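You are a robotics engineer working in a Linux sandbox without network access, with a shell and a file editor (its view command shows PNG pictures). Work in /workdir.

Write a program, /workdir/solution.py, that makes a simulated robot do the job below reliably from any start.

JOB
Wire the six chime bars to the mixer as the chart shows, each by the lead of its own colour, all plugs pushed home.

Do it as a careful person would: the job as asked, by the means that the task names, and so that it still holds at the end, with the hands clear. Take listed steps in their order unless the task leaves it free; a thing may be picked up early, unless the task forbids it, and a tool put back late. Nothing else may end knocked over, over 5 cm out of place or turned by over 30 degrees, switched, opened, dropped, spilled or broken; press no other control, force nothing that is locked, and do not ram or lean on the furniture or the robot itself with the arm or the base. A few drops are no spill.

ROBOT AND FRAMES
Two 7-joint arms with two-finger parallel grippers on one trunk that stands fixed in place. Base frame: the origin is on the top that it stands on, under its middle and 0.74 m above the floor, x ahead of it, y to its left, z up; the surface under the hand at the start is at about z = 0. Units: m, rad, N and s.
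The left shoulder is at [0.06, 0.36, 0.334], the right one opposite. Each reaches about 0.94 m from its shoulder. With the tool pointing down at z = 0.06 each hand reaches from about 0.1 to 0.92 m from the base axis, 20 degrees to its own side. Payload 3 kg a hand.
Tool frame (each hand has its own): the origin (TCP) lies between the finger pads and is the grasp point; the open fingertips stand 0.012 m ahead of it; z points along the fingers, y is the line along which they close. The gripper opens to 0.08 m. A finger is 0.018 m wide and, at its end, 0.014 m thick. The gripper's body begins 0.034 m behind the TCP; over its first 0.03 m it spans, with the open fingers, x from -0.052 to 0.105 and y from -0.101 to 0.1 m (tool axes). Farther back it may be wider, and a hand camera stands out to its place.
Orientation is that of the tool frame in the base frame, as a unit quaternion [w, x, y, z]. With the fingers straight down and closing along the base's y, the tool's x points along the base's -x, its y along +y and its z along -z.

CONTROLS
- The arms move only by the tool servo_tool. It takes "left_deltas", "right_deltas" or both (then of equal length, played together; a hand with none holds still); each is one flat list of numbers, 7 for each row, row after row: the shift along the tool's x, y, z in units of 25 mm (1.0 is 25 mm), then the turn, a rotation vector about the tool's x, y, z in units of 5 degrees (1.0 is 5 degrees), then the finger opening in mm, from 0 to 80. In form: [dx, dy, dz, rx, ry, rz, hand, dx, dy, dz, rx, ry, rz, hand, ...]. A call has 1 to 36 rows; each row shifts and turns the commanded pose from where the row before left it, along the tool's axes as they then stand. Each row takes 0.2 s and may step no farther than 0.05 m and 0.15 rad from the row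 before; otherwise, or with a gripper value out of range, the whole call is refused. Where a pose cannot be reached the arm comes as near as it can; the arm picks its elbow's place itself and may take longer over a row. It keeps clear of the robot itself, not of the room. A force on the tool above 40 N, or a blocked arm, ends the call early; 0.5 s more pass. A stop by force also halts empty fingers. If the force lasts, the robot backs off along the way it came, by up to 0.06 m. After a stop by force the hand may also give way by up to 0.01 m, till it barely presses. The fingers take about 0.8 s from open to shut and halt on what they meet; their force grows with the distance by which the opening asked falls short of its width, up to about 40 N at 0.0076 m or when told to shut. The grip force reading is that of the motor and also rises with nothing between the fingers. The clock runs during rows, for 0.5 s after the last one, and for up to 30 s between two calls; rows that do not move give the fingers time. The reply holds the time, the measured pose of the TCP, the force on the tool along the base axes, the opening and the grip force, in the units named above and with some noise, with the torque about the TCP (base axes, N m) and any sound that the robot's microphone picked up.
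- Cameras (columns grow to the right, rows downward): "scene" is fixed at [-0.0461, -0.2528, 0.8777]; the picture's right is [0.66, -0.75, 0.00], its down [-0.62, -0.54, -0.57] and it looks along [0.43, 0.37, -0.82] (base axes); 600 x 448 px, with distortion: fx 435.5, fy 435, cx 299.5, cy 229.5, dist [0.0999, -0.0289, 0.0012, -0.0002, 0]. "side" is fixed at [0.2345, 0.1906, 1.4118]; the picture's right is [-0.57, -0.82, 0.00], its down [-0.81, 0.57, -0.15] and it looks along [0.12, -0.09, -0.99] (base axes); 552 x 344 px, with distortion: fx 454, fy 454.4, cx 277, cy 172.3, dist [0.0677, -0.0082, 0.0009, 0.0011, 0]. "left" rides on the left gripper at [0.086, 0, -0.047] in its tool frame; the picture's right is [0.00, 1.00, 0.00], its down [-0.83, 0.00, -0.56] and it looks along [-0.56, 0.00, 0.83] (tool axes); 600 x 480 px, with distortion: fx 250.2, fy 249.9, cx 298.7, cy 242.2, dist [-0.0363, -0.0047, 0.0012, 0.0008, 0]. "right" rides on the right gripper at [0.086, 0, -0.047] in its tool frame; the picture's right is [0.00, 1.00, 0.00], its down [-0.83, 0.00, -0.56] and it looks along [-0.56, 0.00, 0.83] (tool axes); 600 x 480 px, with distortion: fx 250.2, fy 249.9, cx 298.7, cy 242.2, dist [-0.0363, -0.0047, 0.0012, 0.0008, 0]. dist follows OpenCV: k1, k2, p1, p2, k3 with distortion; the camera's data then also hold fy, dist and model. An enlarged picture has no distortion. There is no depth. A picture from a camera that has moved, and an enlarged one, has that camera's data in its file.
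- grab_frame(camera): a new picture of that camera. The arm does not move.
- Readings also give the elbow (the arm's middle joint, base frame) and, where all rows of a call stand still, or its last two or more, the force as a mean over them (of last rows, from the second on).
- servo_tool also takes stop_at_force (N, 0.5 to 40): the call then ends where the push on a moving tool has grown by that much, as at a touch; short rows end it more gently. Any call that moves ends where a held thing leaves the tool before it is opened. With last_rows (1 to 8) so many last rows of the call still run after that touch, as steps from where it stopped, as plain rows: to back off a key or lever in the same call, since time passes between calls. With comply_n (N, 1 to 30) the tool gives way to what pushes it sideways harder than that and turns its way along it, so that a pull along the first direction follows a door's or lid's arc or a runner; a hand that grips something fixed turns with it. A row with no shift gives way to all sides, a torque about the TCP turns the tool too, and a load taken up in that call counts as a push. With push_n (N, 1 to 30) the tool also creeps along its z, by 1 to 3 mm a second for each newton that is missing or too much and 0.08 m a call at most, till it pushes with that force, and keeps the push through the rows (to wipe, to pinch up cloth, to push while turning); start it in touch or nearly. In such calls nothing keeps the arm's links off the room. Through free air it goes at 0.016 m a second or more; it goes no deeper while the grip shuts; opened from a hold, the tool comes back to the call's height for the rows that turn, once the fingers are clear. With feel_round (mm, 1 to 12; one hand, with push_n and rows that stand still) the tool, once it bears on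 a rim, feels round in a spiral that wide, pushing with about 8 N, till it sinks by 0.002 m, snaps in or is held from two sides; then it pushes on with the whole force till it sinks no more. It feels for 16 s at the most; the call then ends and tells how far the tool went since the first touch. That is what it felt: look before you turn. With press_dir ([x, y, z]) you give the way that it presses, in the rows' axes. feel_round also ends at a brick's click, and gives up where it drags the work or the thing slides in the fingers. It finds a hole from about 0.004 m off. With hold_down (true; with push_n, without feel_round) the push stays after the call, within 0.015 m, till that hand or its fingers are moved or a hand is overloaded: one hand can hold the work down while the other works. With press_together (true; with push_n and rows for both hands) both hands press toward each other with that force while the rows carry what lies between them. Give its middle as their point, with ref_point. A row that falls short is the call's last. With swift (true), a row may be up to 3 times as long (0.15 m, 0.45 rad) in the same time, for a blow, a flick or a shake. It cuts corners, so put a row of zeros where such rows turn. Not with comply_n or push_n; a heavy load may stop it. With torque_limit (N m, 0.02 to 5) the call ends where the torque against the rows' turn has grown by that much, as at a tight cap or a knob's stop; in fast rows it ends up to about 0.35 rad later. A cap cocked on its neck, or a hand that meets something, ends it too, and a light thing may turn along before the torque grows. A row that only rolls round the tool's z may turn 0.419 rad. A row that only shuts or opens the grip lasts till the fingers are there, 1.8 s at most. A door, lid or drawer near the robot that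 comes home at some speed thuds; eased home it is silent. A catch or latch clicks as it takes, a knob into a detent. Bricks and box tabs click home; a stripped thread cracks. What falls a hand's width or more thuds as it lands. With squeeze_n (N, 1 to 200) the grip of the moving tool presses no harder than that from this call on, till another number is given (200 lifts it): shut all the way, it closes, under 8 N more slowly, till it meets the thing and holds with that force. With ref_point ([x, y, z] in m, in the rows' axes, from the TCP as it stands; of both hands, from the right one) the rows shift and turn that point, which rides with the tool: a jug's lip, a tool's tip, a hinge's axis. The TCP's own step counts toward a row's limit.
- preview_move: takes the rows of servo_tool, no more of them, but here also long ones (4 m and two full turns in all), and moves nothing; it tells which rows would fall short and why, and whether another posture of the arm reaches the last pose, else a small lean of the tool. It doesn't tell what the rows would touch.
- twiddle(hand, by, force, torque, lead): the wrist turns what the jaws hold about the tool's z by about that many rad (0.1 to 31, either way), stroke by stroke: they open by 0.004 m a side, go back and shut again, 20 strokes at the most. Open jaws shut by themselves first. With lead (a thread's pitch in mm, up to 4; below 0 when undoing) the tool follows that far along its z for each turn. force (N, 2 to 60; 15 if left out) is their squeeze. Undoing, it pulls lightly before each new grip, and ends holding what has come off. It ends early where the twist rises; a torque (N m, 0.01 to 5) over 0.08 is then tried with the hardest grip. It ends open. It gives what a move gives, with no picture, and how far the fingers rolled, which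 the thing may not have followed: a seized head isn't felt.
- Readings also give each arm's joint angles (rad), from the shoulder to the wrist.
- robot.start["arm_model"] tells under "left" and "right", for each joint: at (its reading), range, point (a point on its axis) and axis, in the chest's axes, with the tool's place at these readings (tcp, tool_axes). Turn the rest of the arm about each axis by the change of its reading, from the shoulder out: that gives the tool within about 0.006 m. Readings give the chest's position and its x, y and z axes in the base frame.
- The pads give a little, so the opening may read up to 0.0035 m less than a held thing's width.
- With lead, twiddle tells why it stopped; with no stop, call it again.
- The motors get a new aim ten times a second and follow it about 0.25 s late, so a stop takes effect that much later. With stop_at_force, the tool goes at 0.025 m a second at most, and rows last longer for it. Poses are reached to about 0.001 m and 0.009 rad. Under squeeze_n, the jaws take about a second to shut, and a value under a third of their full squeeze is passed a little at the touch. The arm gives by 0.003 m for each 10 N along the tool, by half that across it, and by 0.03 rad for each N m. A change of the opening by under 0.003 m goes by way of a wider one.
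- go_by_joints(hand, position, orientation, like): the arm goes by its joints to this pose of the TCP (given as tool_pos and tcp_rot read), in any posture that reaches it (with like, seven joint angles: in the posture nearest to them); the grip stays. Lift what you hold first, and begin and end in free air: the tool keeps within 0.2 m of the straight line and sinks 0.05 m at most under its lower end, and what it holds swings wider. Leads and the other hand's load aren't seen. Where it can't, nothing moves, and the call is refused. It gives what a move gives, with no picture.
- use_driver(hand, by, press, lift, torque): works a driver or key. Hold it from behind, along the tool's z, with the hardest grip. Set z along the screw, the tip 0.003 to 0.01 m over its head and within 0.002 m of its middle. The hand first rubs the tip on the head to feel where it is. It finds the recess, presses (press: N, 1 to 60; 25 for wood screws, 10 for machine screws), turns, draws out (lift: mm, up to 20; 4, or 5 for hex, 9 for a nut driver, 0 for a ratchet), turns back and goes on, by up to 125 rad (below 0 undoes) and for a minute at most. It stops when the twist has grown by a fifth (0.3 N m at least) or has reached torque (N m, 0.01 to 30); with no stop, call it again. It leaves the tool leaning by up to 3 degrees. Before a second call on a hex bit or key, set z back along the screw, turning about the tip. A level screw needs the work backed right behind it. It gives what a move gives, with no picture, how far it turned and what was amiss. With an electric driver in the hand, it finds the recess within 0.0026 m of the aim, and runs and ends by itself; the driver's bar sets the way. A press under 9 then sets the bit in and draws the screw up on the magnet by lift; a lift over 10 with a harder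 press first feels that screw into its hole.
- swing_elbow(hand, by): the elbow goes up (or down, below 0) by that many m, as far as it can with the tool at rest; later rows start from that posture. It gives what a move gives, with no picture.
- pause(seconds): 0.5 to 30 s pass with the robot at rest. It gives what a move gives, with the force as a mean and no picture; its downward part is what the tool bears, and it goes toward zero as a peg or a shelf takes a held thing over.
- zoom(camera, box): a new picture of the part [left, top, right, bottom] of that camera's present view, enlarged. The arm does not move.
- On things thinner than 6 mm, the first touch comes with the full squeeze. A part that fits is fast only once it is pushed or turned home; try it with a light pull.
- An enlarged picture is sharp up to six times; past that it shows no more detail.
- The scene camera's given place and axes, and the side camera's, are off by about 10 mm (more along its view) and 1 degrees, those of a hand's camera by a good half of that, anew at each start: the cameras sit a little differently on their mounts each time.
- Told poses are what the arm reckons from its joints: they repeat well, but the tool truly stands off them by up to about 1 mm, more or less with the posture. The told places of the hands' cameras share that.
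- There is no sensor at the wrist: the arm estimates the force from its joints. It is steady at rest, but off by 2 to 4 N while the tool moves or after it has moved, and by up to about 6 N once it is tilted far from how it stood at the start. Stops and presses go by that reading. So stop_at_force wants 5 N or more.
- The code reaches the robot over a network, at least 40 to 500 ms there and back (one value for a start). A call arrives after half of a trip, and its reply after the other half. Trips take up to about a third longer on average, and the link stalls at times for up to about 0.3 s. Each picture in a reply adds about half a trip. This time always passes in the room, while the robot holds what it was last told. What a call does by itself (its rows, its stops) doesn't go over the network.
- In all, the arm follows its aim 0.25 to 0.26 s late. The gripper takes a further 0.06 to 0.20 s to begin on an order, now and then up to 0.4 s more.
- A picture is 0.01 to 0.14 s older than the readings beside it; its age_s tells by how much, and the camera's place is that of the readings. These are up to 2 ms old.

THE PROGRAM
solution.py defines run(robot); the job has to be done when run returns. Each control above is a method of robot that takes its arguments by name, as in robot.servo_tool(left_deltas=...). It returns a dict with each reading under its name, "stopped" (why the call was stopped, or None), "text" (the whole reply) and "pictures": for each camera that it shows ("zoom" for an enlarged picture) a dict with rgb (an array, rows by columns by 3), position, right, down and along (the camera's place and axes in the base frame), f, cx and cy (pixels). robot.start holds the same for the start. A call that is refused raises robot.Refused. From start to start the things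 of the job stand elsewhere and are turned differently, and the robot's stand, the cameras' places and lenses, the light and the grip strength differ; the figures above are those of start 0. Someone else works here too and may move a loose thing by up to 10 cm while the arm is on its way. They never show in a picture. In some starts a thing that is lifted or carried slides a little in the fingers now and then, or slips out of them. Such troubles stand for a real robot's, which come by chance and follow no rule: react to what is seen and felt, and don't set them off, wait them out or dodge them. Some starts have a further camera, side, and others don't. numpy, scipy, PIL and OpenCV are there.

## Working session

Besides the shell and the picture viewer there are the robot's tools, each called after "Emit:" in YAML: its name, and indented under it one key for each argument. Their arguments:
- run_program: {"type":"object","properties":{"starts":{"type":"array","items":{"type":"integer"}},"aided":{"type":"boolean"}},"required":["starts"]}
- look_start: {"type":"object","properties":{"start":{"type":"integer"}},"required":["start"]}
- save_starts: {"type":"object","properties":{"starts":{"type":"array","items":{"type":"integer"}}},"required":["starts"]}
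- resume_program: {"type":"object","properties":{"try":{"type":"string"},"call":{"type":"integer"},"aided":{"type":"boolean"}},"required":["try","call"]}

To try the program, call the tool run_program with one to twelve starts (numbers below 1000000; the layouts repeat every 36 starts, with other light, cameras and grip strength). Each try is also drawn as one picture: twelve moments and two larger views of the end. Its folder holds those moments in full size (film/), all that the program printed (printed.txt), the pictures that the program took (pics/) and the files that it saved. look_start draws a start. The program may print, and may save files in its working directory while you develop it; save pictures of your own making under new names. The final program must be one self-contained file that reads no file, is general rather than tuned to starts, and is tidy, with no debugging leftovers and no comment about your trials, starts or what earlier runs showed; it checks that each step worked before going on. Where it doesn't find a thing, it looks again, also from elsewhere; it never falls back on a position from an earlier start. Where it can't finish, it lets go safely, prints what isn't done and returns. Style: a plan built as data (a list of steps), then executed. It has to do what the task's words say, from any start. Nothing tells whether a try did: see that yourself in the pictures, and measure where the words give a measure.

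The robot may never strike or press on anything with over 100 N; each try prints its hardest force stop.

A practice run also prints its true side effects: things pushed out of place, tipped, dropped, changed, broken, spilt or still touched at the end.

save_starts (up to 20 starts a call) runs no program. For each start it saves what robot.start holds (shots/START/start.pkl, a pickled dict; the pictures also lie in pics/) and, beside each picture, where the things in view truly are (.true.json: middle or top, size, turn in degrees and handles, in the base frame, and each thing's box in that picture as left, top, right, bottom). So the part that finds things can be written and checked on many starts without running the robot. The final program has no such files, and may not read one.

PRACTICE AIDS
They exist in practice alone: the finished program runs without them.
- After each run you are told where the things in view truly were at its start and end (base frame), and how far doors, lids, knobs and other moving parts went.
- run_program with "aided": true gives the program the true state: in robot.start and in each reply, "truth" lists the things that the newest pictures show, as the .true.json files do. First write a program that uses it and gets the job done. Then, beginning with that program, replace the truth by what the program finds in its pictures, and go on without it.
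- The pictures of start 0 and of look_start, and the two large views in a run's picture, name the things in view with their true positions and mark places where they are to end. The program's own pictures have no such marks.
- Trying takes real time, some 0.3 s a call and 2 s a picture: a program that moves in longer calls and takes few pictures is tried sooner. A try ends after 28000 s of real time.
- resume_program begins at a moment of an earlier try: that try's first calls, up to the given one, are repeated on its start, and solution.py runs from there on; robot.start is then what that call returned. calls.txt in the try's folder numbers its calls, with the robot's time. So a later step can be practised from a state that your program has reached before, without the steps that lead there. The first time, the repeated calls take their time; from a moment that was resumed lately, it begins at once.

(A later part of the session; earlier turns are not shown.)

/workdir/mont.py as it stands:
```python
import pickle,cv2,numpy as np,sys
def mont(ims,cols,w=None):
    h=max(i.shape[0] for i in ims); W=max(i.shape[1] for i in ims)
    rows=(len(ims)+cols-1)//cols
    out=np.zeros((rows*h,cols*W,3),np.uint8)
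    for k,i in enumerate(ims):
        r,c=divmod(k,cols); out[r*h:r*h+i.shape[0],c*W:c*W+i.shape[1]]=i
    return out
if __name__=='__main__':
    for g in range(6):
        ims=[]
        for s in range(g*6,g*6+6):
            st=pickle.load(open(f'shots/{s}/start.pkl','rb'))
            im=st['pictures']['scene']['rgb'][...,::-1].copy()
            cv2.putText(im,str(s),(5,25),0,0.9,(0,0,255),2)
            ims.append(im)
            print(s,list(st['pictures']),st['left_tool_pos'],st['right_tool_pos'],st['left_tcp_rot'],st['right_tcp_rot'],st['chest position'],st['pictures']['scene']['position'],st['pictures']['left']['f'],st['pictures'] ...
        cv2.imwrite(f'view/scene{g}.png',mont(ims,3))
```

```bash
cd /workdir; cat src/g_room.py src/h_sort.py
```

```text
# ---------------------------------------------------------------- room for the hand

ROW_BOXES = np.array([[(0, -MIXER_HALF, -1), (MIXER_DEPTH, MIXER_HALF, ROW_TOP)]]
                     + [[(0, v - BAR_HALF, -1), (ROW_DEPTH, v + BAR_HALF, ROW_TOP)] for v in BAR_V])


def finger_points(opening):
    """Points on the fingers' edges, in the tool frame."""
    return np.array([(x, side * (opening / 2 + y), z) for x in (-FINGER_HALF_WIDTH, FINGER_HALF_WIDTH) for side in (-1, 1)
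                     for y in (0, FINGER_THICK) for z in (FINGERTIP, 0, -0.012, -0.024)])


def row_distance(row, points):
    """How near the points come to the mixer and the bars."""
    points = row.to_row(points)[:, None]
    outside = np.maximum(ROW_BOXES[:, 0] - points, points - ROW_BOXES[:, 1])
    return (np.linalg.norm(np.maximum(outside, 0), axis=2) + np.minimum(outside.max(2), 0)).min()


def clear_of_row(row, pose, opening):
    body, fingers = placed(HAND_BODY, pose), placed(finger_points(opening), pose)
    return body[:, 2].min() > 0.017 and row_distance(row, body) > 0.003 and row_distance(row, fingers) > 0.001


def row_margin(row, pose):
    """How far the upright hand keeps from the row as seen from above, for one pose or for many."""
    outline = row.to_row(placed(HAND_OUTLINE, pose))
    return np.maximum(-outline[..., 0], np.abs(outline[..., 1]) - ROW_HALF).min(-1) - 0.003


def reach_margin(rig, hand, pose):
    """How far a pose (or each of many) lies inside the arm's reach, with room beside the trunk and the arms' bases."""
    outline = placed(HAND_OUTLINE, pose)[..., :2]
    neck = placed(np.outer([0.12, WRIST_LENGTH], -UP), pose)[..., :2]
    radius = np.linalg.norm(neck[..., 1, :] - rig.chain[hand].points[0, :2], axis=-1)
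    posts = [(rig.chain[h].points[0, :2], 0.094, 0.182) for h in HANDS] + [(rig.reading["chest position"][:2], 0.075, 0.155)]
    return np.min([radius - 0.266, 0.785 - radius] + [np.linalg.norm(part - post, axis=-1).min(-1) - least
                                                      for post, near, far in posts for part, least in ((outline, near), (neck, far))], axis=0)


def within_reach(rig, hand, pose):
    return reach_margin(rig, hand, pose) > 0


@dataclass
class Option:
    """A way to set the fingers down: the hand's pose and opening, and how awkward that is."""
    pose: tuple
    opening: float
    cost: float


@dataclass
class Pull(Option):
    """A pinch at a cable with the shift that follows it, the hand that makes both, and the plug as it will then lie."""
    shift: np.ndarray
    hand: str
    plug: Plug = None


def plug_spine(plug):
    """Points along a plug, with its radius at each."""
    ahead = np.arange(-BARREL_LENGTH / 2 - RELIEF_LENGTH, BARREL_LENGTH / 2 + PIN_LENGTH, 0.002)
    return plug.point(ahead), np.where(np.abs(ahead) < BARREL_LENGTH / 2 - 0.002, BARREL_RADIUS, 0.0045)


def finger_gap(plugs, pose, opening):
    """How far these plugs keep from the fingers and from the space between them."""
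    half, gap = np.array([FINGER_HALF_WIDTH, opening / 2 + FINGER_THICK]), 1.0
    for plug in plugs:
        if np.linalg.norm(plug.centre - pose[0]) < 0.12:
            points, radii = plug_spine(plug)
            local = (points - pose[0]) @ pose[1]
            outside = np.c_[np.abs(local[:, :2]) - half, local[:, 2] - FINGERTIP]
            gap = min(gap, (np.linalg.norm(np.maximum(outside, 0), axis=1) - radii).min())
    return gap


def tip_pose(point, yaw, pitch, edge=0.0):
    """The pose with the fingertips' middle (or the edge that far ahead of it) over point, and their lowest part at its height."""
    axes = attitude(yaw, pitch)
    offset = axes @ [-edge, 0, FINGERTIP]
    return point - np.r_[offset[:2], FINGERTIP * axes[2, 2] - FINGER_HALF_WIDTH * abs(axes[2, 0])], axes


def find_grips(table, plug, others):
    """The grips that leave room for the fingers beside a plug and for the hand beside the row, the best first.

    There are none inside a narrow loop of a wired lead, which would ride up round the fingers."""
    if table.loops(plug, (0.003, 0.11)) & table.loops(plug, (-0.09, -0.003)):
        return []
    floor = ROW_TOP if plug.centre[2] > ROW_TOP else 0.0
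    rise = np.clip(plug.rise, -0.3, 0.3) if abs(plug.rise) > 0.1 else 0.0
    grips, pinned = [], bool(table.loops(plug, (0.012, 0.06)))
    for shift in (-0.005, -0.009, -0.001, -0.013, 0.003):
        span = (shift - FINGER_HALF_WIDTH - 0.001, shift + FINGER_HALF_WIDTH + 0.001)
        if table.clutter(plug, span, (-0.003, 0.003)) > 12:
            continue
        for opening in (0.024, 0.019):
            outer = opening / 2 + FINGER_THICK + 0.001
            crowded = table.clutter(plug, span, (-outer, -0.007)) + table.clutter(plug, span, (0.007, outer)) > 14
            tips = max(floor + (0.0038 if crowded else 0.0018), plug.point(shift)[2] - 0.005)
            for lean in (0.0, 0.12, 0.24):
                pose = tip_pose(np.r_[plug.point(shift)[:2], tips], plug.yaw, rise + lean)
                gap = finger_gap(others, pose, opening)
                if gap > -0.001 and clear_of_row(table.row, pose, opening):
                    cost = abs(shift + 0.005) / 0.008 + crowded + pinned + 0.4 * (opening < 0.02) + 4 * lean + max(0, 1 - gap / 0.002)
                    grips.append(Option(pose, opening, cost))
                    break
    return sorted(grips, key=lambda grip: grip.cost)


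def find_pinches(table, stretch, others):
    """The ways to pinch a stretch of cable."""
    if table.clutter(stretch, (-0.012, 0.012), (-0.005, 0.005)) > 8:
        return []
    crowded = table.clutter(stretch, (-0.011, 0.011), (-0.022, 0.022)) > 14
    poses = [tip_pose(np.r_[stretch.centre[:2], 0.001], stretch.yaw + about, 0.0) for about in (0, np.pi)]
    return [Option(pose, 0.014, 3.0 * crowded) for pose in poses
            if finger_gap(others, pose, 0.014) > 0.001 and clear_of_row(table.row, pose, 0.014)]


def trailing(plug, cable, shifts):
    """The places and yaws of a plug while the far end of a piece of its cable goes through shifts (steps, ways, 3).

    A short piece carries the plug along as it lies; behind a long one it follows in the cable's track."""
    links = [np.tile(point, (shifts.shape[1], 1)) for point in [cable[-1], *cable[-4:1:-3], np.r_[plug.centre[:2], CABLE_RADIUS]]]
    lengths = [np.linalg.norm(a[0] - b[0]) for a, b in zip(links, links[1:])]
    stiff = np.clip((0.12 - sum(lengths)) / 0.05, 0, 1)
    centres, axes = [], []
    for shift in shifts:
        links[0] = cable[-1] + shift
        for k, length in enumerate(lengths):
            way = links[k + 1] - links[k]
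            links[k + 1] = links[k] + length * way / (np.linalg.norm(way, axis=1, keepdims=True) + 1e-9)
        centres.append(stiff * (plug.centre + shift) + (1 - stiff) * links[-1])
        axes.append(stiff * plug.axis + (1 - stiff) * (links[-1] - links[-2]) / lengths[-1])
    centres, axes = np.array(centres), np.array(axes)
    return centres * [1, 1, 0] + BARREL_RADIUS * UP, np.arctan2(axes[..., 1], axes[..., 0])


def find_strokes(table, plug, others):
    """The ways to set the shut fingers down between a lead and the row, at its plug or its cable, the best first."""
    row, (spine, radii), cable = table.row, plug_spine(plug), table.trace(plug)
    stations = [(plug.point(s), 0.0062, abs(s + 0.004) / 0.025) for s in (-0.004, -0.014, 0.007, -0.026, 0.02, 0.032)]
    stations += [(point, 0.001, 2.5 + 0.15 * k) for k, point in enumerate(cable[:24]) if k > 1]
    lead = np.r_[row.to_row(spine) + np.outer(radii, [1, 0, 0]), row.to_row(cable) + [CABLE_RADIUS, 0, 0]]
    strokes = []
    for point, height, cost in stations:
        u, v, _ = row.to_row(point)
        beside = lead[(np.abs(lead[:, 1] - v) < FINGER_THICK + 0.002) & (np.abs(lead[:, 0] - u) < 0.04)]
        for flipped, leans in ((0, (0.0, 0.13, 0.25)), (1, (0.2, 0.35, 0.5, 0.6, 0.68))):
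            entries = [(lean + (0.006 - room) / 0.004, tip_pose(row.to_base(beside[:, 0].max() + room, v, height), row.yaw + flipped * np.pi,
                                                                lean * (1 - 2 * flipped), FINGER_HALF_WIDTH * (2 * flipped - 1)))
                       for lean in leans for room in (0.006, 0.003, 0.001, -0.002) if room > 0 or height > 0.005]
            entries = sorted(entries, key=lambda entry: entry[0])
            fitting = ((extra, pose) for extra, pose in entries if finger_gap(others, pose, 0.0) > -0.001 and clear_of_row(row, pose, 0.0))
            strokes += [Option(pose, 0.0, cost + extra) for extra, pose in islice(fitting, 2)]
    return sorted(strokes, key=lambda stroke: stroke.cost)


def strip_depth(row, plug):
    """How far a plug on the table has to go from the row for the hand to have room over it."""
    pose = tip_pose(np.r_[plug.point(-0.005)[:2], 0.002], plug.yaw, 0.0)
    return next(d for d in np.arange(0, 0.4, 0.002) if clear_of_row(row, shifted(pose, (0.002 - d) * row.axes[:, 0]), 0.024))


def rake_goals(row, plugs):
    """For each plug on the table how far it has to go from the row, so that the hand can take them all, the outermost first."""
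    goals = []
    for plug in sorted((p for p in plugs if p.centre[2] < ROW_TOP), key=lambda p: -row.to_row(p.centre)[0]):
        (u, v, _), need = row.to_row(plug.centre), strip_depth(row, plug)
        for inner, inner_need in goals:
            inner_u, inner_v, _ = row.to_row(inner.centre)
            if inner_need > 0 and inner.colour != plug.colour and abs(v - inner_v) < 0.2:
                need = max(need, u - inner_u + inner_need + (0.031 if abs(v - inner_v) < 0.06 else 0.02))
        goals.append((plug, need + 0.005 if need > 0.001 else 0.0))
    return [(plug, need) for plug, need in goals[::-1] if need > 0]


# ---------------------------------------------------------------- bringing plugs within reach

class Sorter(Workplace):
    """Rakes and drags leads to where their plugs can be taken."""

    def __init__(self, robot):
        super().__init__(robot)
        self.tried = []

    def choose(self, kind, options, suits):
        """The best (hand, option) that suits; what was tried before at the same spot counts against it."""
        ranked = []
        for option in options:
            for hand in [option.hand] if isinstance(option, Pull) else HANDS:
                radius, _, twist = self.rig.chain[hand].bearing(option.pose)
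                repeats = sum(1.5 + 1.5 * (h == hand) for k, h, at in self.tried if k == kind and np.linalg.norm(at - option.pose[0]) < 0.012)
                strain = 12 * max(0, 0.3 - radius, radius - 0.74) + max(0, SIDE[hand] * twist - 2.0)
                ranked.append((option.cost + repeats + strain + 0.4 * (hand != self.hand), hand, option))
        for cost, hand, option in sorted(ranked, key=lambda entry: entry[0]):
            if cost < 9 and within_reach(self.rig, hand, option.pose) and suits(hand, option):
                return hand, option
        return None

    def set_down(self, hand, pose, beyond=0):
        """Lowers the fingertips to a pose near the table, or so many millimetres beyond it, or till they meet something."""
        rig = self.rig
        if not rig.move(hand, shifted(pose, 0.024 * UP), stride=0.025, rest=1):
            raise Setback(f"the {hand} hand didn't get down to the table")
        way = [shifted(pose, 0.001 * height * UP) for height in (6, 4, 2.5, *np.arange(1, -beyond - 0.5, -1))]
        if not rig.move(hand, *way, stride=0.005, stop_at_force=8) and np.linalg.norm((rig.pose(hand)[0] - pose[0])[:2]) > 0.004:
            raise Setback(f"the {hand} hand was held off its place")

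    def touch_table(self, hand, pose):
        """Sets the fingertips down just over the table, or over what they meet."""
        self.set_down(hand, pose, beyond=2)
        self.rig.move(hand, raised(pose, self.rig.pose(hand)[0][2] + 0.0009))

    def rake(self, plug, distance, by_cable=True):
        """Pushes a plug, or its cable, away from the row with the shut fingers; tells whether there was a way to."""
        rig, outward = self.rig, -self.row.axes[:, 0]
        reach = self.row.to_row(plug.centre)[0] - distance + BARREL_RADIUS

        def push(stroke):
            edge = self.row.to_row(placed(finger_points(0.0)[::4], stroke.pose))
            low = edge[:, 2].min() < 0.003
            return low, np.clip(edge[:, 0].min() - reach, 0.012, 0.055 if low else 0.15) * outward

        def suits(hand, stroke):
            low, shift = push(stroke)
            end = shifted(stroke.pose, shift)
            return (by_cable or not low) and within_reach(rig, hand, end) and all(
                rig.chain[hand].solve(*pose) is not None for pose in (stroke.pose, end, raised(stroke.pose, 0.14)))

        choice = self.choose("rake", find_strokes(self.table, plug, self.table.others(plug)), suits)
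        if choice is None:
            return False
        hand, stroke = choice
        self.tried.append(("rake", hand, stroke.pose[0]))
        low, shift = push(stroke)
        LOG('rake', hand, plug, stroke, shift, self)
        self.go(hand, raised(stroke.pose, 0.14))
        rig.opening[hand] = 0
        rig.move(hand, raised(stroke.pose, 0.07), rest=2)
        (self.touch_table if low else self.set_down)(hand, stroke.pose)
        rig.move(hand, shifted(rig.aim[hand], shift), stride=0.006, stop_at_force=15)
        rig.move(hand, shifted(rig.aim[hand], 0.004 * (UP - outward)), raised(rig.aim[hand], 0.14))
        return True

    def clear_strip(self):
        """Rakes the leads out of the strip before the row in which the hand has no room, keeping them apart."""
        made_way = []
        for _ in range(36):
            for plug, need in rake_goals(self.row, self.survey().plugs):
                if strip_depth(self.row, plug) > 0.001:
                    if self.rake(plug, need):
                        break
                elif need > 0.012 and made_way.count(plug.colour) < 3 and self.rake(plug, need, by_cable=False):
                    made_way.append(plug.colour)
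                    break
            else:
                return

    def pull_margin(self, hand, pinch, shifts):
        """For each of shifts (steps, ways, 3), the least room that the hand has on its way there from a pinch."""
        poses = pinch.pose[0] + shifts, pinch.pose[1]
        return np.minimum.accumulate(np.minimum(reach_margin(self.rig, hand, poses), row_margin(self.row, poses) + 0.01))

    def find_pulls(self, plug, hands):
        """The ways to pinch a plug's cable and draw the plug to a roomy place, where one of hands can take it."""
        table, row = self.table, self.row
        lengths = np.arange(0.01, 0.25, 0.01)[:, None]
        shifts = lengths[..., None] * heading(np.arange(24) * np.pi / 12)
        free = Table.STEP * ndimage.distance_transform_edt((table.labels < 0) | (table.labels == plug.colour))
        wired = [other.colour for other in table.seated if other.colour != plug.colour]
        looped = ndimage.maximum_filter(np.isin(table.labels, wired), 21)
        anchors = [other.point(-0.027) for other in table.seated if other.colour == plug.colour]

        def hardship(centres, yaws):
            poses = centres + 0.007 * UP, attitude(yaws.ravel()).reshape(*yaws.shape, 3, 3)
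            along = centres + np.multiply.outer(np.arange(-0.03, 0.061, 0.015), heading(yaws))
            margins = (np.max([reach_margin(self.rig, hand, poses) for hand in hands], axis=0) / 0.03,
                       row_margin(row, poses) / 0.025, (free[table.cells(along)].min(0) - 0.008) / 0.027,
                       (0.6 - np.abs(row.to_row(centres)[..., 1])) / 0.05)
            return sum(np.maximum(1 - margin, 0) + np.minimum(1.5, -4 * np.minimum(margin, 0)) for margin in margins)

        cable, pulls = table.trace(plug), []
        for k in range(2, min(len(cable) - 2, 28)):
            pinches = find_pinches(table, Plug(plug.colour, cable[k], unit(cable[k - 2] - cable[k + 2])), table.others(plug))
            if not pinches:
                continue
            centres, yaws = trailing(plug, cable[:k + 1], shifts)
            costs = hardship(centres, yaws) + 6 * lengths + 0.07 * k + 9 * (np.linalg.norm(centres - plug.centre, axis=2) < 0.025)
            costs += 1.5 * np.maximum.accumulate(looped[table.cells(cable[k] + shifts)])
            for anchor in anchors:
                slack = max(CABLE_LENGTH - 0.01 * k - 0.03, np.linalg.norm(cable[k] - anchor))
                costs += 99 * (np.linalg.norm(cable[k] + shifts - anchor, axis=2) > slack)
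            for pinch in pinches:
                for hand in HANDS:
                    open_costs = np.where(self.pull_margin(hand, pinch, shifts) > 0.002, costs, 99)
                    best = np.unravel_index(open_costs.argmin(), costs.shape)
                    pulls.append(Pull(pinch.pose, pinch.opening, pinch.cost + open_costs[best], shifts[best], hand,
                                      Plug(plug.colour, centres[best], heading(yaws[best]))))
        return pulls

    def find_tugs(self, colour):
        """The ways to draw a lead's cable toward the open table, for a plug that is hidden or stuck at its end."""
        table, tugs = self.table, []
        anchors = [other.point(-0.027) for other in table.seated if other.colour == colour] or [self.row.to_base(-0.2, 0, 0)]
        goal = self.row.to_base(-0.21, 0.5 * self.row.to_row(anchors[0])[1], CABLE_RADIUS)
        for stretch in table.stretches(colour):
            way = goal - stretch.centre
            shifts = np.outer(np.arange(0.01, np.clip(np.linalg.norm(way), 0.03, 0.13), 0.01), unit(way))[:, None]
            for pinch in find_pinches(table, stretch, table.plugs + table.seated):
                for hand in HANDS:
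                    steps = np.sum(self.pull_margin(hand, pinch, shifts) > 0.002)
                    if steps >= 4:
                        cost = pinch.cost + 5 - 15 * np.linalg.norm(stretch.centre - anchors[0])
                        tugs.append(Pull(pinch.pose, pinch.opening, cost, shifts[steps - 1, 0], hand))
        return tugs

    def drag(self, colour, pulls, suits=lambda hand, pull: True):
        """Makes the best of some pulls at a cable that suits; tells whether there was one."""
        rig, choice = self.rig, self.choose("drag", pulls, suits)
        if choice is None:
            return False
        hand, pull = choice
        self.tried.append(("drag", hand, pull.pose[0]))
        LOG('drag', hand, pull.plug or Plug(colour, pull.pose[0], UP), pull, pull.shift, self)
        self.go(hand, raised(pull.pose, 0.14))
        rig.opening[hand] = 1000 * pull.opening
        self.touch_table(hand, self.centre_on_cable(hand, pull.pose, colour))
        rig.move(hand, opening=0, rest=3)
        print('  pinch %.4f %.4f' % (rig.width(hand), rig.pose(hand)[0][2] - FINGERTIP))
        if not 0.0008 < rig.width(hand) < 0.006:
            raise Setback(f"the fingers didn't get the {COLOURS[colour]} cable")
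        start = shifted(rig.aim[hand], 0.018 * UP)
        rig.move(hand, start, stride=0.01)
        rig.move(hand, shifted(start, pull.shift), stride=0.01, stop_at_force=12)
        rig.move(hand, shifted(rig.aim[hand], -0.01 * UP), stride=0.005, stop_at_force=8)
        self.slip_out(hand, (start[0] - rig.aim[hand][0]) * [1, 1, 0])
        return True

    def slip_out(self, hand, back):
        """Lets go of a cable, and goes some way back before rising, as the cable's bend would cling to a finger."""
        rig, back = self.rig, back * 0.035 / max(0.035, np.linalg.norm(back))
        rig.move(hand, opening=14, rest=2)
        rig.move(hand, shifted(rig.aim[hand], 0.6 * back), shifted(rig.aim[hand], back + 0.03 * UP), stride=0.006)
        self.rise(hand)

    def centre_on_cable(self, hand, pose, colour):
        """The pose, moved sideways to where a close look shows the cable."""
        self.rig.move(hand, rest=2)
        stretch = Plug(colour, np.r_[pose[0][:2], CABLE_RADIUS], heading(yaw_of(pose[1])))
        view = self.rig.zoom(hand, stretch.corners(-0.03, 0.03, 0.03))
        aside = np.cross(UP, stretch.axis)
        points = plane_points(stretch.centre, aside, stretch.axis, (-0.015, 0.015), (-0.008, 0.008), 0.0005)
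        share = (view.sample(points, paint_labels(view.rgb, self.rig.gain[hand]), cv2.INTER_NEAREST) == colour).mean(0)
        share = ndimage.gaussian_filter1d(share, 3)
        if share.max() < 0.4:
            raise Setback(f"the {COLOURS[colour]} cable isn't where it was seen")
        return shifted(pose, (0.0005 * share.argmax() - 0.015) * aside)
```

```bash
cd /workdir; cat src/i_plug.py src/j_plan.py src/dev.py
```

```text
# ---------------------------------------------------------------- plugging in

@dataclass(frozen=True)
class Socket:
    """A socket in the front of the row, and the colour of the lead that belongs in it."""
    colour: int
    v: float
    name: str

    @property
    def on_mixer(self):
        return abs(self.v) < MIXER_HALF

    def plug(self, row, gap=0.0):
        """Its plug, with the barrel that far from the front."""
        return Plug(self.colour, row.to_base(-gap - BARREL_LENGTH / 2, self.v, SOCKET_Z), heading(row.yaw))

    def gripped(self):
        """Its plug in the tool frame, with the usual grip."""
        return Plug(self.colour, np.array([-0.005, 0, 0.006]), np.array([-1.0, 0, 0]))

    def waiting_plug(self, row):
        """Its plug, held up where nothing of its own colour lies behind it."""
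        across = self.v if self.on_mixer else self.v - 0.07 * np.sign(self.v)
        return Plug(self.colour, row.to_base(-STAND_OFF - BARREL_LENGTH / 2, across, 0.064), heading(row.yaw))


def holding_pose(held, goal):
    """The tool pose that brings a held plug to where goal lies."""
    level = attitude(goal.yaw)
    pin = level @ held.axis
    axes = turn(np.cross(pin, goal.axis) / np.sinc(np.arccos(min(1.0, pin @ goal.axis)) / np.pi)) @ level
    return goal.centre - axes @ held.centre, axes


class Plugger(Sorter):
    """Takes plugs and pushes them into sockets."""

    def serves(self, hand, grip, plug, socket):
        """Whether a hand that takes the plug with that grip gets it into the socket, without winding its cable up."""
        poses = [holding_pose(plug.into(grip.pose), socket.plug(self.row, gap)) for gap in (0.0, STAND_OFF)]
        chain = self.rig.chain[hand]
        return (all(within_reach(self.rig, hand, pose) for pose in poses)
                and abs(sum(chain.bearing(poses[1])[1:]) - sum(chain.bearing(grip.pose)[1:])) < 3.6)

    def hands_for(self, socket):
        """The hands that reach a socket, the one at work first."""
        poses = [holding_pose(socket.gripped(), socket.plug(self.row, gap)) for gap in (0.0, STAND_OFF)]
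        hands = [hand for hand in (self.hand, OTHER[self.hand]) if all(within_reach(self.rig, hand, pose) for pose in poses)]
        return hands or [max(HANDS, key=lambda hand: reach_margin(self.rig, hand, poses[0]))]

    def choose_grip(self, plug, others, socket):
        return self.choose("grip", find_grips(self.table, plug, others), lambda hand, grip: self.serves(hand, grip, plug, socket))

    def carry(self, hand, *way):
        """Moves a held plug, and stops where its lead is held back."""
        if not self.rig.move(hand, *way, stride=0.02, swing=0.1, stop_at_force=12):
            self.check_hold(hand)
            raise Setback("the plug was held back on its way")

    def look_closely(self, hand, plug):
        """Looks at a plug from two heights; gives the plug and a map of what else lies round it."""
        rig, gain, spread = self.rig, self.rig.gain[hand], [0.004, 0.003, 0.004, 0.1, 0.1]
        self.go(hand, (plug.point(-0.005) + 0.16 * UP, attitude(plug.yaw)))
        rig.settle()
        high = rig.zoom(hand, plug.corners(-0.07, 0.07, 0.05))
        u, v, z = self.row.to_row(plug.centre)
        table = Table(self.row, [high], gain, self.seated.values(), (u - 0.1, u + 0.1), (v - 0.1, v + 0.1), z - 0.001)
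        same = [p for p in table.plugs if p.colour == plug.colour and np.linalg.norm(p.centre - plug.centre) < 0.025]
        if not same or same[0].axis @ plug.axis < 0.8:
            raise Setback(f"the {COLOURS[plug.colour]} plug isn't where it was seen")
        table.plugs.remove(same[0])
        plug = fit_plug(same[0], [high], gain, spread)
        if not rig.move(hand, (plug.point(-0.005) + 0.07 * UP, attitude(plug.yaw)), opening=24, rest=2):
            raise Setback(f"the {hand} hand didn't get over the {COLOURS[plug.colour]} plug")
        low = rig.zoom(hand, plug.corners(-0.035, 0.03, 0.015))
        plug = fit_plug(plug, [high, low], gain, spread)
        DBG('close', plug, [high, low])
        if plug.score < 0.4:
            raise Setback(f"the {COLOURS[plug.colour]} plug can't be made out")
        return replace(plug, centre=np.r_[plug.centre[:2], max(plug.centre[2], BARREL_RADIUS)]), table

    def pick(self, hand, plug, socket):
        """Takes a plug up from where it lies; gives its place in the tool frame."""
        rig = self.rig
        plug, table = self.look_closely(hand, plug)
        grips = [grip for grip in find_grips(table, plug, table.others(plug)) if self.serves(hand, grip, plug, socket)]
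        if not grips:
            raise Setback(f"no room for the fingers at the {COLOURS[plug.colour]} plug")
        rig.opening[hand] = 1000 * grips[0].opening
        self.set_down(hand, grips[0].pose)
        print('  grip', np.round(grips[0].pose[0], 4), grips[0].opening, round(grips[0].cost, 2), 'short %.4f' % (rig.pose(hand)[0][2] - grips[0].pose[0][2]))
        held = plug.into(rig.pose(hand))
        if held.centre[2] > FINGERTIP - 0.001:
            raise Setback(f"the fingers didn't get down beside the {COLOURS[plug.colour]} plug")
        rig.move(hand, opening=0, rest=4)
        self.check_hold(hand)
        rig.move(hand, shifted(rig.aim[hand], 0.003 * UP))
        backed = shifted(rig.aim[hand], -0.04 * heading(plug.yaw))
        if table.loops(plug, (0.012, 0.06)) and within_reach(rig, hand, backed) and clear_of_row(self.row, backed, 0.014):
            print('  backing out')
            self.carry(hand, backed)
        self.carry(hand, raised(rig.aim[hand], max(0.092, plug.centre[2] + 0.035)))
        return replace(held, centre=held.centre * [1, 0, 1], axis=unit(held.axis * [1, 0, 1]))

    def check_hold(self, hand):
        if not 0.0105 < self.rig.width(hand) < 0.015:
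            raise Setback(f"the fingers hold no plug: they are {1000 * self.rig.width(hand):.1f} mm apart")

    def measure_held(self, hand, held):
        """Where the plug now sits in the fingers."""
        self.check_hold(hand)
        pose, gain = self.rig.pose(hand), self.rig.gain[hand]
        plug = held.out_of(pose)
        views = [self.rig.zoom(hand, plug.corners(-0.035, 0.03, 0.01))]
        stayed = fit_plug(plug, views, gain, [0.0008, 0.0006, 0.0008, 0.02, 0.02], held=True)
        slid = fit_plug(plug, views, gain, [0.005, 0.0006, 0.003, 0.02, 0.15], (0, -0.007, 0.007), held=True)
        best = slid if slid.score > stayed.score + 0.12 else stayed
        DBG('held', best, views, pose)
        print('   was', np.round(1000 * held.centre, 1), 'scores %.2f %.2f' % (stayed.score, slid.score), 'width', self.rig.width(hand))
        if best.score < 0.45:
            raise Setback(f"the {COLOURS[held.colour]} plug can't be made out in the fingers")
        return best.into(pose)

    def feel_in(self, hand, held, spiral):
        """Pushes the held plug into the hole that it stands at; gives how much of its pin stays out."""
        self.rig.play(hand, [[0] * 7], push_n=28, feel_round=spiral, press_dir=held.axis.tolist())
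        self.rig.aim[hand] = self.rig.pose(hand)
        return -self.row.to_row(held.out_of(self.rig.pose(hand)).point(BARREL_LENGTH / 2))[0]

    def insert(self, hand, held, socket):
        """Carries a held plug to its socket and pushes it in."""
        rig, row = self.rig, self.row
        waiting = holding_pose(held, socket.waiting_plug(row))
        self.carry(hand, *rig.arc(hand, raised(waiting, 0.092)))
        for spiral in (4, 6, 8):
            self.carry(hand, holding_pose(held, socket.waiting_plug(row)))
            held = self.measure_held(hand, held)
            ready = holding_pose(held, socket.plug(row, STAND_OFF))
            self.carry(hand, shifted(ready, 0.028 * UP), ready)
            mouth = row.to_base(0.0, socket.v, SOCKET_Z)
            view = rig.zoom(hand, socket.plug(row).corners(0.017, 0.018, 0.014))
            seen = find_mark(view, mouth, row.axes[:, 1], UP, "ring" if socket.on_mixer else "hole", 0.005)
            off = np.zeros(3) if seen is None else seen - mouth
            self.check_hold(hand)
            touching = shifted(holding_pose(held, socket.plug(row, PIN_LENGTH + 0.002)), off)
            if not rig.move(hand, touching, stride=0.005, stop_at_force=10) and np.linalg.norm(rig.pose(hand)[0] - touching[0]) > 0.012:
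                raise Setback(f"the way to {socket.name} is blocked")
            gap = self.feel_in(hand, held, spiral)
            print('  mouth', None if seen is None else np.round(1000 * off @ row.axes, 1), 'gap %.4f' % gap, np.round(1000 * (rig.pose(hand)[0] - touching[0]) @ row.axes, 1), 'snap' in rig.reading['text'])
            if gap < 0.016:
                return
            rig.move(hand, shifted(rig.aim[hand], (gap - STAND_OFF) * row.axes[:, 0]), shifted(ready, 0.028 * UP), stride=0.01)
        raise Setback(f"the {COLOURS[held.colour]} plug didn't go into {socket.name}")

    def let_go(self, hand):
        self.rig.move(hand, opening=21, rest=2)
        self.rig.move(hand, raised(self.rig.aim[hand], max(0.11, self.rig.aim[hand][0][2])), stride=0.015, rest=2)

    def gap_at(self, hand, socket):
        """How far its plug stands out of a socket, as the hand's camera sees it; None where no plug is seen in it."""
        rig, plug = self.rig, socket.plug(self.row)
        for shift in (0.0, 0.035, -0.02):
            if shift:
                rig.move(hand, shifted(rig.aim[hand], shift * UP + 0.6 * abs(shift) * plug.axis), rest=2)
            views = [rig.zoom(hand, plug.corners(-0.06, 0.02, 0.012))]
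            found = fit_plug(plug, views, rig.gain[hand], [0.02, 0.0007, 0.0004, 0.015, 0.012], (0, -0.007, -0.014, -0.021))
            DBG('seated', found, views)
            print('  seated', np.round(1000 * (found.centre - plug.centre) @ self.row.axes, 1))
            if found.score > 0.3:
                return float((plug.centre - found.centre) @ plug.axis)
        return None

    def seat(self, hand, socket):
        """With the hand over a socket, sees to it that a plug in it is home; tells whether there is one in it."""
        rig, held = self.rig, socket.gripped()
        self.seated.pop(socket, None)
        for allowed in (0.0003, 0.001, 0.001, 0.001, 0.0015):
            gap = self.gap_at(hand, socket)
            if gap is None:
                return False
            if gap < allowed:
                self.seated[socket] = socket.plug(self.row)
                return True
            pose = holding_pose(held, socket.plug(self.row, gap + 0.0015))
            rig.move(hand, raised(pose, 0.08), opening=21)
            self.set_down(hand, pose)
            rig.move(hand, opening=0, rest=4)
            self.check_hold(hand)
            self.feel_in(hand, held, 1)
            self.let_go(hand)
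        raise Setback(f"the {COLOURS[socket.colour]} plug won't go home in {socket.name}")

    def check(self, socket):
        """Goes over a socket and seats the plug in it; tells whether there is one."""
        hand, pose = self.hands_for(socket)[0], holding_pose(socket.gripped(), socket.plug(self.row))
        if hand != self.hand or np.linalg.norm(self.rig.aim[hand][0] - raised(pose, 0.11)[0]) > 0.15:
            self.go(hand, raised(pose, 0.14))
        self.rig.move(hand, *self.rig.arc(hand, raised(pose, 0.11)), opening=21, rest=2)
        return self.seat(hand, socket)

    def put_back(self, hand, pose):
        """Lays a held plug down where it was taken."""
        rig = self.rig
        if rig.width(hand) > 0.005 and rig.opening[hand] == 0 and rig.aim[hand][0][2] > pose[0][2] + 0.01:
            if row_distance(self.row, [rig.aim[hand][0]]) < STAND_OFF and rig.aim[hand][0][2] < ROW_TOP:
                rig.move(hand, shifted(rig.aim[hand], -0.035 * self.row.axes[:, 0]), stride=0.01)
            self.rise(hand, 0.092)
            rig.move(hand, *rig.arc(hand, raised(pose, 0.092)), stride=0.025, swing=0.1)
            rig.move(hand, shifted(pose, 0.006 * UP), stride=0.005, stop_at_force=8)
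        self.let_go(hand)

    def plug_in(self, hand, grip, plug, socket):
        LOG('plug ' + socket.name, hand, plug, grip, np.zeros(3), self)
        self.tried.append(("grip", hand, grip.pose[0]))
        try:
            self.insert(hand, self.pick(hand, plug, socket), socket)
        except Setback:
            self.tried.append(("grip", hand, grip.pose[0]))
            self.put_back(hand, grip.pose)
            raise
        self.let_go(hand)
        if not self.seat(hand, socket):
            raise Setback(f"the {COLOURS[socket.colour]} plug didn't stay in {socket.name}")


# ---------------------------------------------------------------- the plan

@dataclass
class Step:
    """Something to do. Its action may give further steps, which come next."""
    name: str
    action: object
    args: tuple = ()
    tries: int = 3
    vital: bool = False


class Wiring(Plugger):
    """The job."""

    def sockets(self, colour):
        number = self.inputs[COLOURS[colour]]
        return [Socket(colour, float(BAR_V[colour]), f"the {COLOURS[colour]} bar"),
                Socket(colour, float(INPUT_V[number]), f"input {number + 1}")]

    def open_sockets(self, colours=range(6)):
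        return [socket for colour in colours for socket in self.sockets(colour) if socket not in self.seated]

    def wiring_steps(self):
        """A step for each lead that is still to be plugged in, the nearest to the row first; then a check of every socket."""
        colours = {socket.colour for socket in self.open_sockets()}
        if not colours:
            return []
        plugs = self.survey().plugs

        def distance(colour):
            return -np.mean([self.row.to_row(plug.centre)[0] for plug in plugs if plug.colour == colour] or [0])

        sockets = sorted((socket for colour in range(6) for socket in self.sockets(colour)), key=lambda socket: socket.v)
        return ([Step(f"wire the {COLOURS[colour]} lead", self.wire, (colour,), tries=6) for colour in sorted(colours, key=distance)]
                + [Step(f"check {socket.name}", self.inspect, (socket,)) for socket in sockets])

    def inspect(self, socket):
        if socket in self.seated and not self.check(socket):
            print(f"The plug has come out of {socket.name}.")

    def loose_ends(self, colour):
        """Each loose plug of a lead with the socket that it is for, so that the lead doesn't cross itself."""
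        for across in (0.0, 0.25, -0.25):
            table = self.survey(across)
            if any([self.check(socket) for socket in self.open_sockets([colour]) if table.shows(socket.plug(self.row))]):
                table = self.survey(across)
            sockets = self.open_sockets([colour])
            plugs = [plug for plug in table.plugs if plug.colour == colour][:len(sockets)]
            if plugs or not sockets:
                break
        if not plugs:
            return []
        leftward = np.sign(sockets[0].v - sockets[-1].v)
        if len(plugs) == 2:
            return list(zip(sorted(plugs, key=lambda plug: -leftward * self.row.to_row(plug.centre)[1]), sockets))
        return [(plugs[0], sockets[int(leftward * (plugs[0].axis @ self.row.axes[:, 1]) < 0)])]

    def wire(self, colour):
        """Plugs in both ends of a lead, first moving a plug that can't be taken as it lies."""
        for _ in range(7):
            ends = self.loose_ends(colour)
            if self.open_sockets([colour]) and not (self.plug_in_either(ends) or self.free(colour, ends)):
                raise Setback(f"there is no way to get at the {COLOURS[colour]} lead")
            if not self.open_sockets([colour]):
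                return
        raise Setback(f"the {COLOURS[colour]} lead is still not wired")

    def plug_in_either(self, ends):
        """Plugs in the first of some loose ends that can be taken; tells whether one can."""
        for plug, socket in ends:
            choice = self.choose_grip(plug, self.table.others(plug), socket)
            if choice:
                self.plug_in(*choice, plug, socket)
                return True
        return False

    def free(self, colour, ends):
        """Moves a lead toward where a plug of it can be taken; tells whether there was a way to."""
        pulls = []
        for plug, socket in ends:
            for pull in sorted(self.find_pulls(plug, self.hands_for(socket)), key=lambda pull: pull.cost)[:40]:
                if pull.cost < 9:
                    pulls.append(replace(pull, cost=pull.cost + 2 * (self.choose_grip(pull.plug, self.table.others(plug), socket) is None)))
        depths = [(plug, strip_depth(self.row, plug)) for plug, _ in ends if plug.centre[2] < ROW_TOP]
        return (self.drag(colour, [pull for pull in pulls if pull.cost < 3])
                or any(self.rake(plug, depth + 0.008) for plug, depth in depths if depth > 0.001)
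                or self.drag(colour, pulls)
                or self.drag(colour, self.find_tugs(colour))
                or any(self.rake(plug, 0.03) for plug, _ in depths if self.row.to_row(plug.centre)[0] > -0.18))

    def recover(self):
        """Lets go of whatever is held, and lifts the hand clear."""
        if self.hand and self.rig.aim[self.hand][0][2] < 0.2:
            self.let_go(self.hand)

    def report(self):
        if self.inputs is None:
            return "Nothing is wired."
        missing = self.open_sockets()
        return "Not plugged in: " + ", ".join(socket.name for socket in missing) + "." if missing else "All six leads are wired."


def execute(plan, recover):
    """Works through the steps; one that fails is tried again, as often as it allows."""
    while plan:
        step = plan.pop(0)
        try:
            plan[:0] = step.action(*step.args) or []
        except Exception as trouble:
            print(f"{step.name}: {trouble}")
            if not isinstance(trouble, Setback): print('  ' + traceback.format_exc())
            with suppress(Setback):
                recover()
            if step.tries > 1:
                plan.insert(0, replace(step, tries=step.tries - 1))
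            elif step.vital:
                return


def run(robot):
    job = Wiring(robot)
    plan = [
        Step("raise the hands", job.raise_hands),
        Step("find the row", job.find_row, vital=True),
        Step("calibrate the right camera", job.calibrate, ("right",), vital=True),
        Step("calibrate the left camera", job.calibrate, ("left",), vital=True),
        Step("read the chart", job.read_chart, vital=True),
        Step("rake the leads clear of the row", job.clear_strip, tries=6),
        Step("wire the leads", job.wiring_steps),
        Step("wire what is left", job.wiring_steps),
        Step("wire what is still left", job.wiring_steps),
        Step("clear the left hand", job.park, ("left",)),
        Step("clear the right hand", job.park, ("right",)),
    ]
    execute(plan, job.recover)
    print(job.report())

# ---- development recorder
import pickle, time, traceback
VERBOSE = True
class Recorder:
    def __init__(s, robot):
        s._r = robot; s.start = robot.start; s.Refused = robot.Refused; s.log = []; s.n = 0
    def __getattr__(s, name):
        f = getattr(s._r, name)
        def call(**k):
            t = time.time()
            try:
                r = f(**k)
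            except s._r.Refused as e:
                s.log.append((name, k, 'REFUSED ' + str(e), 0)); print('  # refused', name, e); raise
            s.n += 1
            slim = dict(r); slim['pictures'] = {c: {a: b for a, b in p.items() if a != 'rgb'} for c, p in r.get('pictures', {}).items()}
            s.log.append((name, k, slim, time.time() - t))
            if 'clock' in r:
                extra = [l for l in r['text'].split('\n') if not l.startswith(('clock', 'left_', 'right_', 'chest', 'left joints', 'right joints', 'stops so far'))]
                if extra and VERBOSE: print('  #', s.n, r['clock'], name, ' | '.join(extra)[:400])
            return r
        return call
pal=np.array([[255,0,0],[255,128,0],[255,255,0],[0,200,0],[0,80,255],[190,0,255],[0,0,0]],np.uint8)
def dump_table(t,extra=(),tag=''):
    im=(np.clip(t.bright,0,1)*200).astype(np.uint8)[...,None].repeat(3,2); m=t.labels>=0; im[m]=pal[t.labels][m]
    im=np.ascontiguousarray(im)
    for p in t.plugs:
        j,i=t.cells(p.point(np.array([-0.0175,0.0475]))); cv2.arrowedLine(im,(int(i[0]),int(j[0])),(int(i[1]),int(j[1])),(255,255,255),1,tipLength=0.15)
    for a,b in extra:
        j,i=t.cells(np.array([a,b])); cv2.arrowedLine(im,(int(i[0]),int(j[0])),(int(i[1]),int(j[1])),(0,255,255),2,tipLength=0.1)
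    cv2.imwrite('map%03d%s.png'%(REC.n,tag),im[::-1,::-1,::-1])
def DBG(tag,plug,views,pose=None):
    ims=[]
    for v in views:
        im=v.rgb.copy()
        for x,y in v.project(paint_edges(plug,v,pose is not None)[0]): cv2.circle(im,(int(round(x)),int(round(y))),2,(255,255,255),-1)
        x,y=v.project(plug.point(0.0475)); cv2.drawMarker(im,(int(round(x)),int(round(y))),(0,255,255),0,12,1)
        ims.append(cv2.resize(im,(500,400)))
    cv2.imwrite('dbg%03d_%s.jpg'%(REC.n,tag),np.hstack(ims)[...,::-1])
    pickle.dump((plug.__dict__,[v.__dict__ for v in views],pose),open('dbg%03d_%s.pkl'%(REC.n,tag),'wb'))
    p=plug if pose is None else plug.into(pose)
    print('  %d %s %s'%(REC.n,tag,COLOURS[p.colour]),np.round(1000*p.centre,1),np.round(p.axis,3),'score %.2f'%p.score)
def LOG(kind,hand,plug,option,shift,job):
    tip=option.pose[0]+0.012*option.pose[1][:,2]
    print('%d t=%.0f %s %s %s'%(REC.n,job.rig.reading['clock'],kind,hand,COLOURS[plug.colour]),np.round(1000*job.row.to_row(plug.centre)).astype(int),'at',np.round(1000*job.row.to_row(tip)).astype(int),'pitch %.2f cost %.1f'%(np.arcsin(-option.pose[1][2,0]),option.cost),np.round(1000*shift@job.row.axes).astype(int)[:2])
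    dump_table(job.table,[(tip,tip+shift+1e-3)])
    pickle.dump({k:(v if k not in('row','plugs') else v.__dict__ if k=='row' else [p.__dict__ for p in v]) for k,v in job.table.__dict__.items() if k in('row','corner','labels','plugs')},open('tab%03d.pkl'%REC.n,'wb'))
_print=print
def print(*a,**k):
    with open('full.txt','a') as f: _print(*a,**k,file=f)
    t=' '.join(map(str,a))
    if not t.startswith(' ') and not t[:1].isdigit(): _print('%d'%REC.n,t[:150])
_run = run
def run(robot):
    global REC
    REC = rec = Recorder(robot); t = time.time()
    try:
        _run(rec)
    finally:
        start = dict(robot.start); start['pictures'] = {c: {a: b for a, b in p.items() if a != 'rgb'} for c, p in start['pictures'].items()}
        pickle.dump((start, rec.log), open('log.pkl', 'wb'))
        print('real time %.0f, in calls %.0f' % (time.time() - t, sum(l[3] for l in rec.log)))
```

View /workdir/start0/pics/000_scene.png

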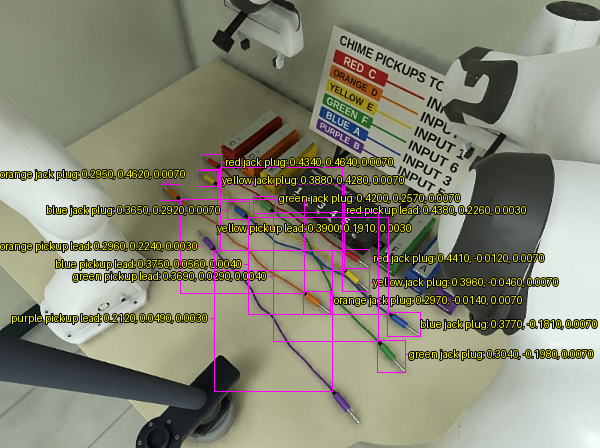

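```bash
cd /workdir; cat lib.py; cat dc.py; cat ft.sh; ls runs | tail -30; cat exp/e9.py; cat exp/fit1.py
```

```text
import pickle, json, glob, os, numpy as np, cv2
from mont import mont
exec(''.join(open(f'/workdir/src/{n}').read() for n in sorted(os.listdir('/workdir/src')) if n[1]=='_' and n.endswith('.py')))
def start(s): return pickle.load(open(f'/workdir/shots/{s}/start.pkl','rb'))
def picture(path):
    d=json.load(open(path.replace('.png','.json'))); d['rgb']=cv2.imread(path)[...,::-1].copy(); return d
def save(name,rgb): cv2.imwrite(f'/workdir/view/{name}.png',np.ascontiguousarray(rgb[...,::-1]))
def loadcal(run):
    x,y,yaw,mount,gain,vs=pickle.load(open(f'/workdir/runs/{run}/cal.pkl','rb')); views=[]
    for d in vs:
        v=View.__new__(View); v.__dict__.update(d); v.remount(mount[v.hand]); views.append(v)
    return Row(x,y,yaw),mount,gain,views
pal=np.array([[255,0,0],[255,128,0],[255,255,0],[0,200,0],[0,80,255],[190,0,255],[0,0,0]],np.uint8)
def draw_table(t,extra=()):
    im=(np.clip(t.bright,0,1)*200).astype(np.uint8)[...,None].repeat(3,2); m=t.labels>=0; im[m]=pal[t.labels][m]
    im=np.ascontiguousarray(im)
    for p in t.plugs:
        j,i=t.cells(p.point(np.array([-0.0175,0.0475]))); cv2.arrowedLine(im,(int(i[0]),int(j[0])),(int(i[1]),int(j[1])),(255,255,255),1,tipLength=0.15)
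    for a,b in extra:
        j,i=t.cells(np.array([a,b])); cv2.arrowedLine(im,(int(i[0]),int(j[0])),(int(i[1]),int(j[1])),(0,255,255),2,tipLength=0.1)
    return im[::-1,::-1].copy()
def truth_plugs(s):
    out={}
    for f in glob.glob(f'/workdir/shots/{s%36}/pics/*.true.json'):
        for t in json.load(open(f))['things']:
            if 'plug' in t['name']: out[tuple(t['centre'])]=COLOURS.index(t['name'].split()[0])
    return out
def loaddbg(path):
    p,vs,pose=pickle.load(open(path,'rb')); views=[]
    for d in vs:
        v=View.__new__(View); v.__dict__.update(d); views.append(v)
    return Plug(**p),views,pose

class FakeRobot:
    class Refused(Exception): pass
    def __init__(s,start): s.start=start
def fakejob(run,inputs=None):
    st,log=pickle.load(open(f'/workdir/runs/{run}/log.pkl','rb'))
    for p in st['pictures'].values(): p['rgb']=np.full((480,600,3),150,np.uint8)
    job=Wiring(FakeRobot(st)); job.inputs=dict(red=1,orange=3,yellow=0,green=5,blue=2,purple=4); job.hand='right'
    return job
def loadtab(path):
    d=pickle.load(open(path,'rb')); t=Table.__new__(Table); t.row=Row(**d['row']); t.corner=d['corner']; t.labels=d['labels']; t.plugs=[Plug(**p) for p in d['plugs']]
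    t.seen=np.ones(t.labels.shape,bool); t.bright=np.full(t.labels.shape,0.7,np.float32); t.height=np.full(t.labels.shape,0.006)
    return t
def seat_for(job,t,wired,half=()):
    job.row=t.row; job.table=t; job.seated={s:s.plug(t.row) for c in wired for s in job.sockets(c)}
    for c,k in half: s=job.sockets(c)[k]; job.seated[s]=s.plug(t.row)
    t.seated=list(job.seated.values())
import sys,glob,cv2,numpy as np
# cropped maps: dc.py COLS RUN n n n ...
cols=int(sys.argv[1]); ims=[]; run=None
for a in sys.argv[2:]:
    if '_' in a: run=a; continue
    im=cv2.imread(f'/workdir/runs/{run}/map{int(a):03d}.png')[70:450,200:1160]; w=1800//cols
    im=cv2.resize(im,(w,int(im.shape[0]*w/im.shape[1])),interpolation=cv2.INTER_AREA); t=run.replace('_start','s')+' '+a
    cv2.putText(im,t,(4,im.shape[0]-6),0,0.5,(0,0,0),3); cv2.putText(im,t,(4,im.shape[0]-6),0,0.5,(255,255,255),1); ims.append(im)
while len(ims)%cols: ims.append(0*ims[0])
cv2.imwrite('/workdir/view/a.png',np.vstack([np.hstack(ims[i:i+cols]) for i in range(0,len(ims),cols)]))
#!/bin/bash
# compact view of a run's full.txt: ft.sh RUN [from to]
sed -e 's/the force on the tool changed by as much as was asked.*/TOUCH/; s/the force on the tool passed its limit at \([0-9]*\) N.*/HARD \1/; s/ | stopped in row 1 (.* hand): it sank and bears again.*//; s/the \(left\|right\) tool went since the first touch:/went/; s/servo_tool //; s/stopped in row/row/; s/(\(left\|right\) hand)//; s/; the commanded pose.*//' /workdir/runs/$1/full.txt | awk -v a=${2:-0} -v b=${3:-99999} '{ if ($1=="#") n=$2; else if ($1 ~ /^[0-9]+$/) n=$1; if (n>=a && n<=b) print }' | cut -c1-200
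012_start7
012_start9
013_start37
013_start38
013_start42
013_start43
013_start47
013_start49
013_start51
013_start56
013_start58
013_start66
013_start69
013_start80
014_start56
015_start56
016_start49
017_start37
018_start108
018_start111
018_start112
018_start113
018_start118
018_start120
018_start122
018_start125
018_start129
018_start131
018_start133
018_start134

def run(robot):
    h='right' if robot.start['right_tool_pos'][2]<0.05 else 'left'
    w,x,y,z=robot.start[h+'_tcp_rot']; R=Rotation.from_quat([x,y,z,w]).as_matrix()
    way={56:(86,147),49:(90,156),37:(0,-200)}[56 if abs(robot.start[h+'_tool_pos'][1]+0.0043)<0.004 and h=='right' else 49 if h=='right' else 37]
    way=unit([*way,0])
    def mv(d,n=1,o=14,rest=0,**k):
        rows=[[*(R.T@np.array(d)/n/0.025),0,0,0,o]]*n+[[0]*6+[o]]*rest
        r=robot.servo_tool(**{h+'_deltas':[float(v) for row in rows for v in row]},**k)
        print('mv',np.round(1000*np.array(r[h+'_tool_pos']),1),np.round(r[h+'_wrist_force'],1),r[h+'_grip_width'],r['stopped']); return r
    def shot():
        robot.zoom(camera=h,box=[150,240,450,480])
    mv([0,0,0],rest=1); shot()
    mv(-0.02*way,4); shot()
    mv(-0.015*way+0.03*UP,3); shot()
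    mv(0.09*UP,3); shot()
    robot.grab_frame(camera='scene')
from lib import *
cases=pickle.load(open('cases.pkl','rb'))
def chain(c,link):
    A,B=Plug(**c['A']),Plug(**c['B'])
    pts=np.r_[[B.centre],c['fromB'],[A.point(-0.027)]][::-1]*[1,1,0]
    s=np.r_[0,np.cumsum(np.linalg.norm(np.diff(pts,axis=0),axis=1))]
    n=int(round(s[-1]/link)); t=np.linspace(0,s[-1],n+1)
    return np.stack([np.interp(t,s,pts[:,k]) for k in range(3)],1)
def predict(c,link,push,tail,bend):
    row=Row(**c['row']); L=chain(c,link); ln=np.linalg.norm(np.diff(L,axis=0),axis=1)
    across=c['v'] if abs(c['v'])<0.12 else c['v']-0.07*np.sign(c['v'])
    way=[L[0].copy(),row.to_base(-0.1-tail,across,0),row.to_base(-0.1-tail,c['v'],0),row.to_base(-0.044-tail,c['v'],0)]
    for a,b in zip(way,way[1:]):
        for f in np.linspace(0,1,2+int(np.linalg.norm(b-a)/0.01))[1:]:
            L[0]=a+f*(b-a)
            for k,l in enumerate(ln):
                d=L[k+1]-L[k]
                if k and bend: d=d+bend*np.linalg.norm(d)*unit(L[k]-L[k-1])*0.01/l
                n=np.linalg.norm(L[k+1]-L[k])
                L[k+1]=L[k]+unit(d)*(l if n>l or push else n)
    return L[-1],np.arctan2(*(L[-1]-L[-2])[1::-1])
if __name__=='__main__':
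  moved=np.array([np.linalg.norm((c['after']['centre']-c['B']['centre'])[:2]) for c in cases]); print('moved',np.percentile(moved,[25,50,75,90]).round(3))
  for link,push,tail,bend in [(0.03,0,0,0),(0.03,1,0,0),(0.06,1,0,0),(0.09,1,0,0),(0.15,1,0,0),(0.06,1,0.02,0),(0.06,1,-0.02,0),(0.06,1,-0.04,0),(0.09,1,-0.02,0),(0.06,1,0,0.1)]:
    e=[];y=[]
    for c in cases:
        p,yaw=predict(c,link,push,tail,bend); q=Plug(**c['after']); e.append(np.linalg.norm((p-q.centre)[:2])); y.append(abs(wrap(yaw-q.yaw)))
    print(link,push,tail,bend,np.percentile(e,[50,75,90]).round(3),np.percentile(y,[50,90]).round(2))
```

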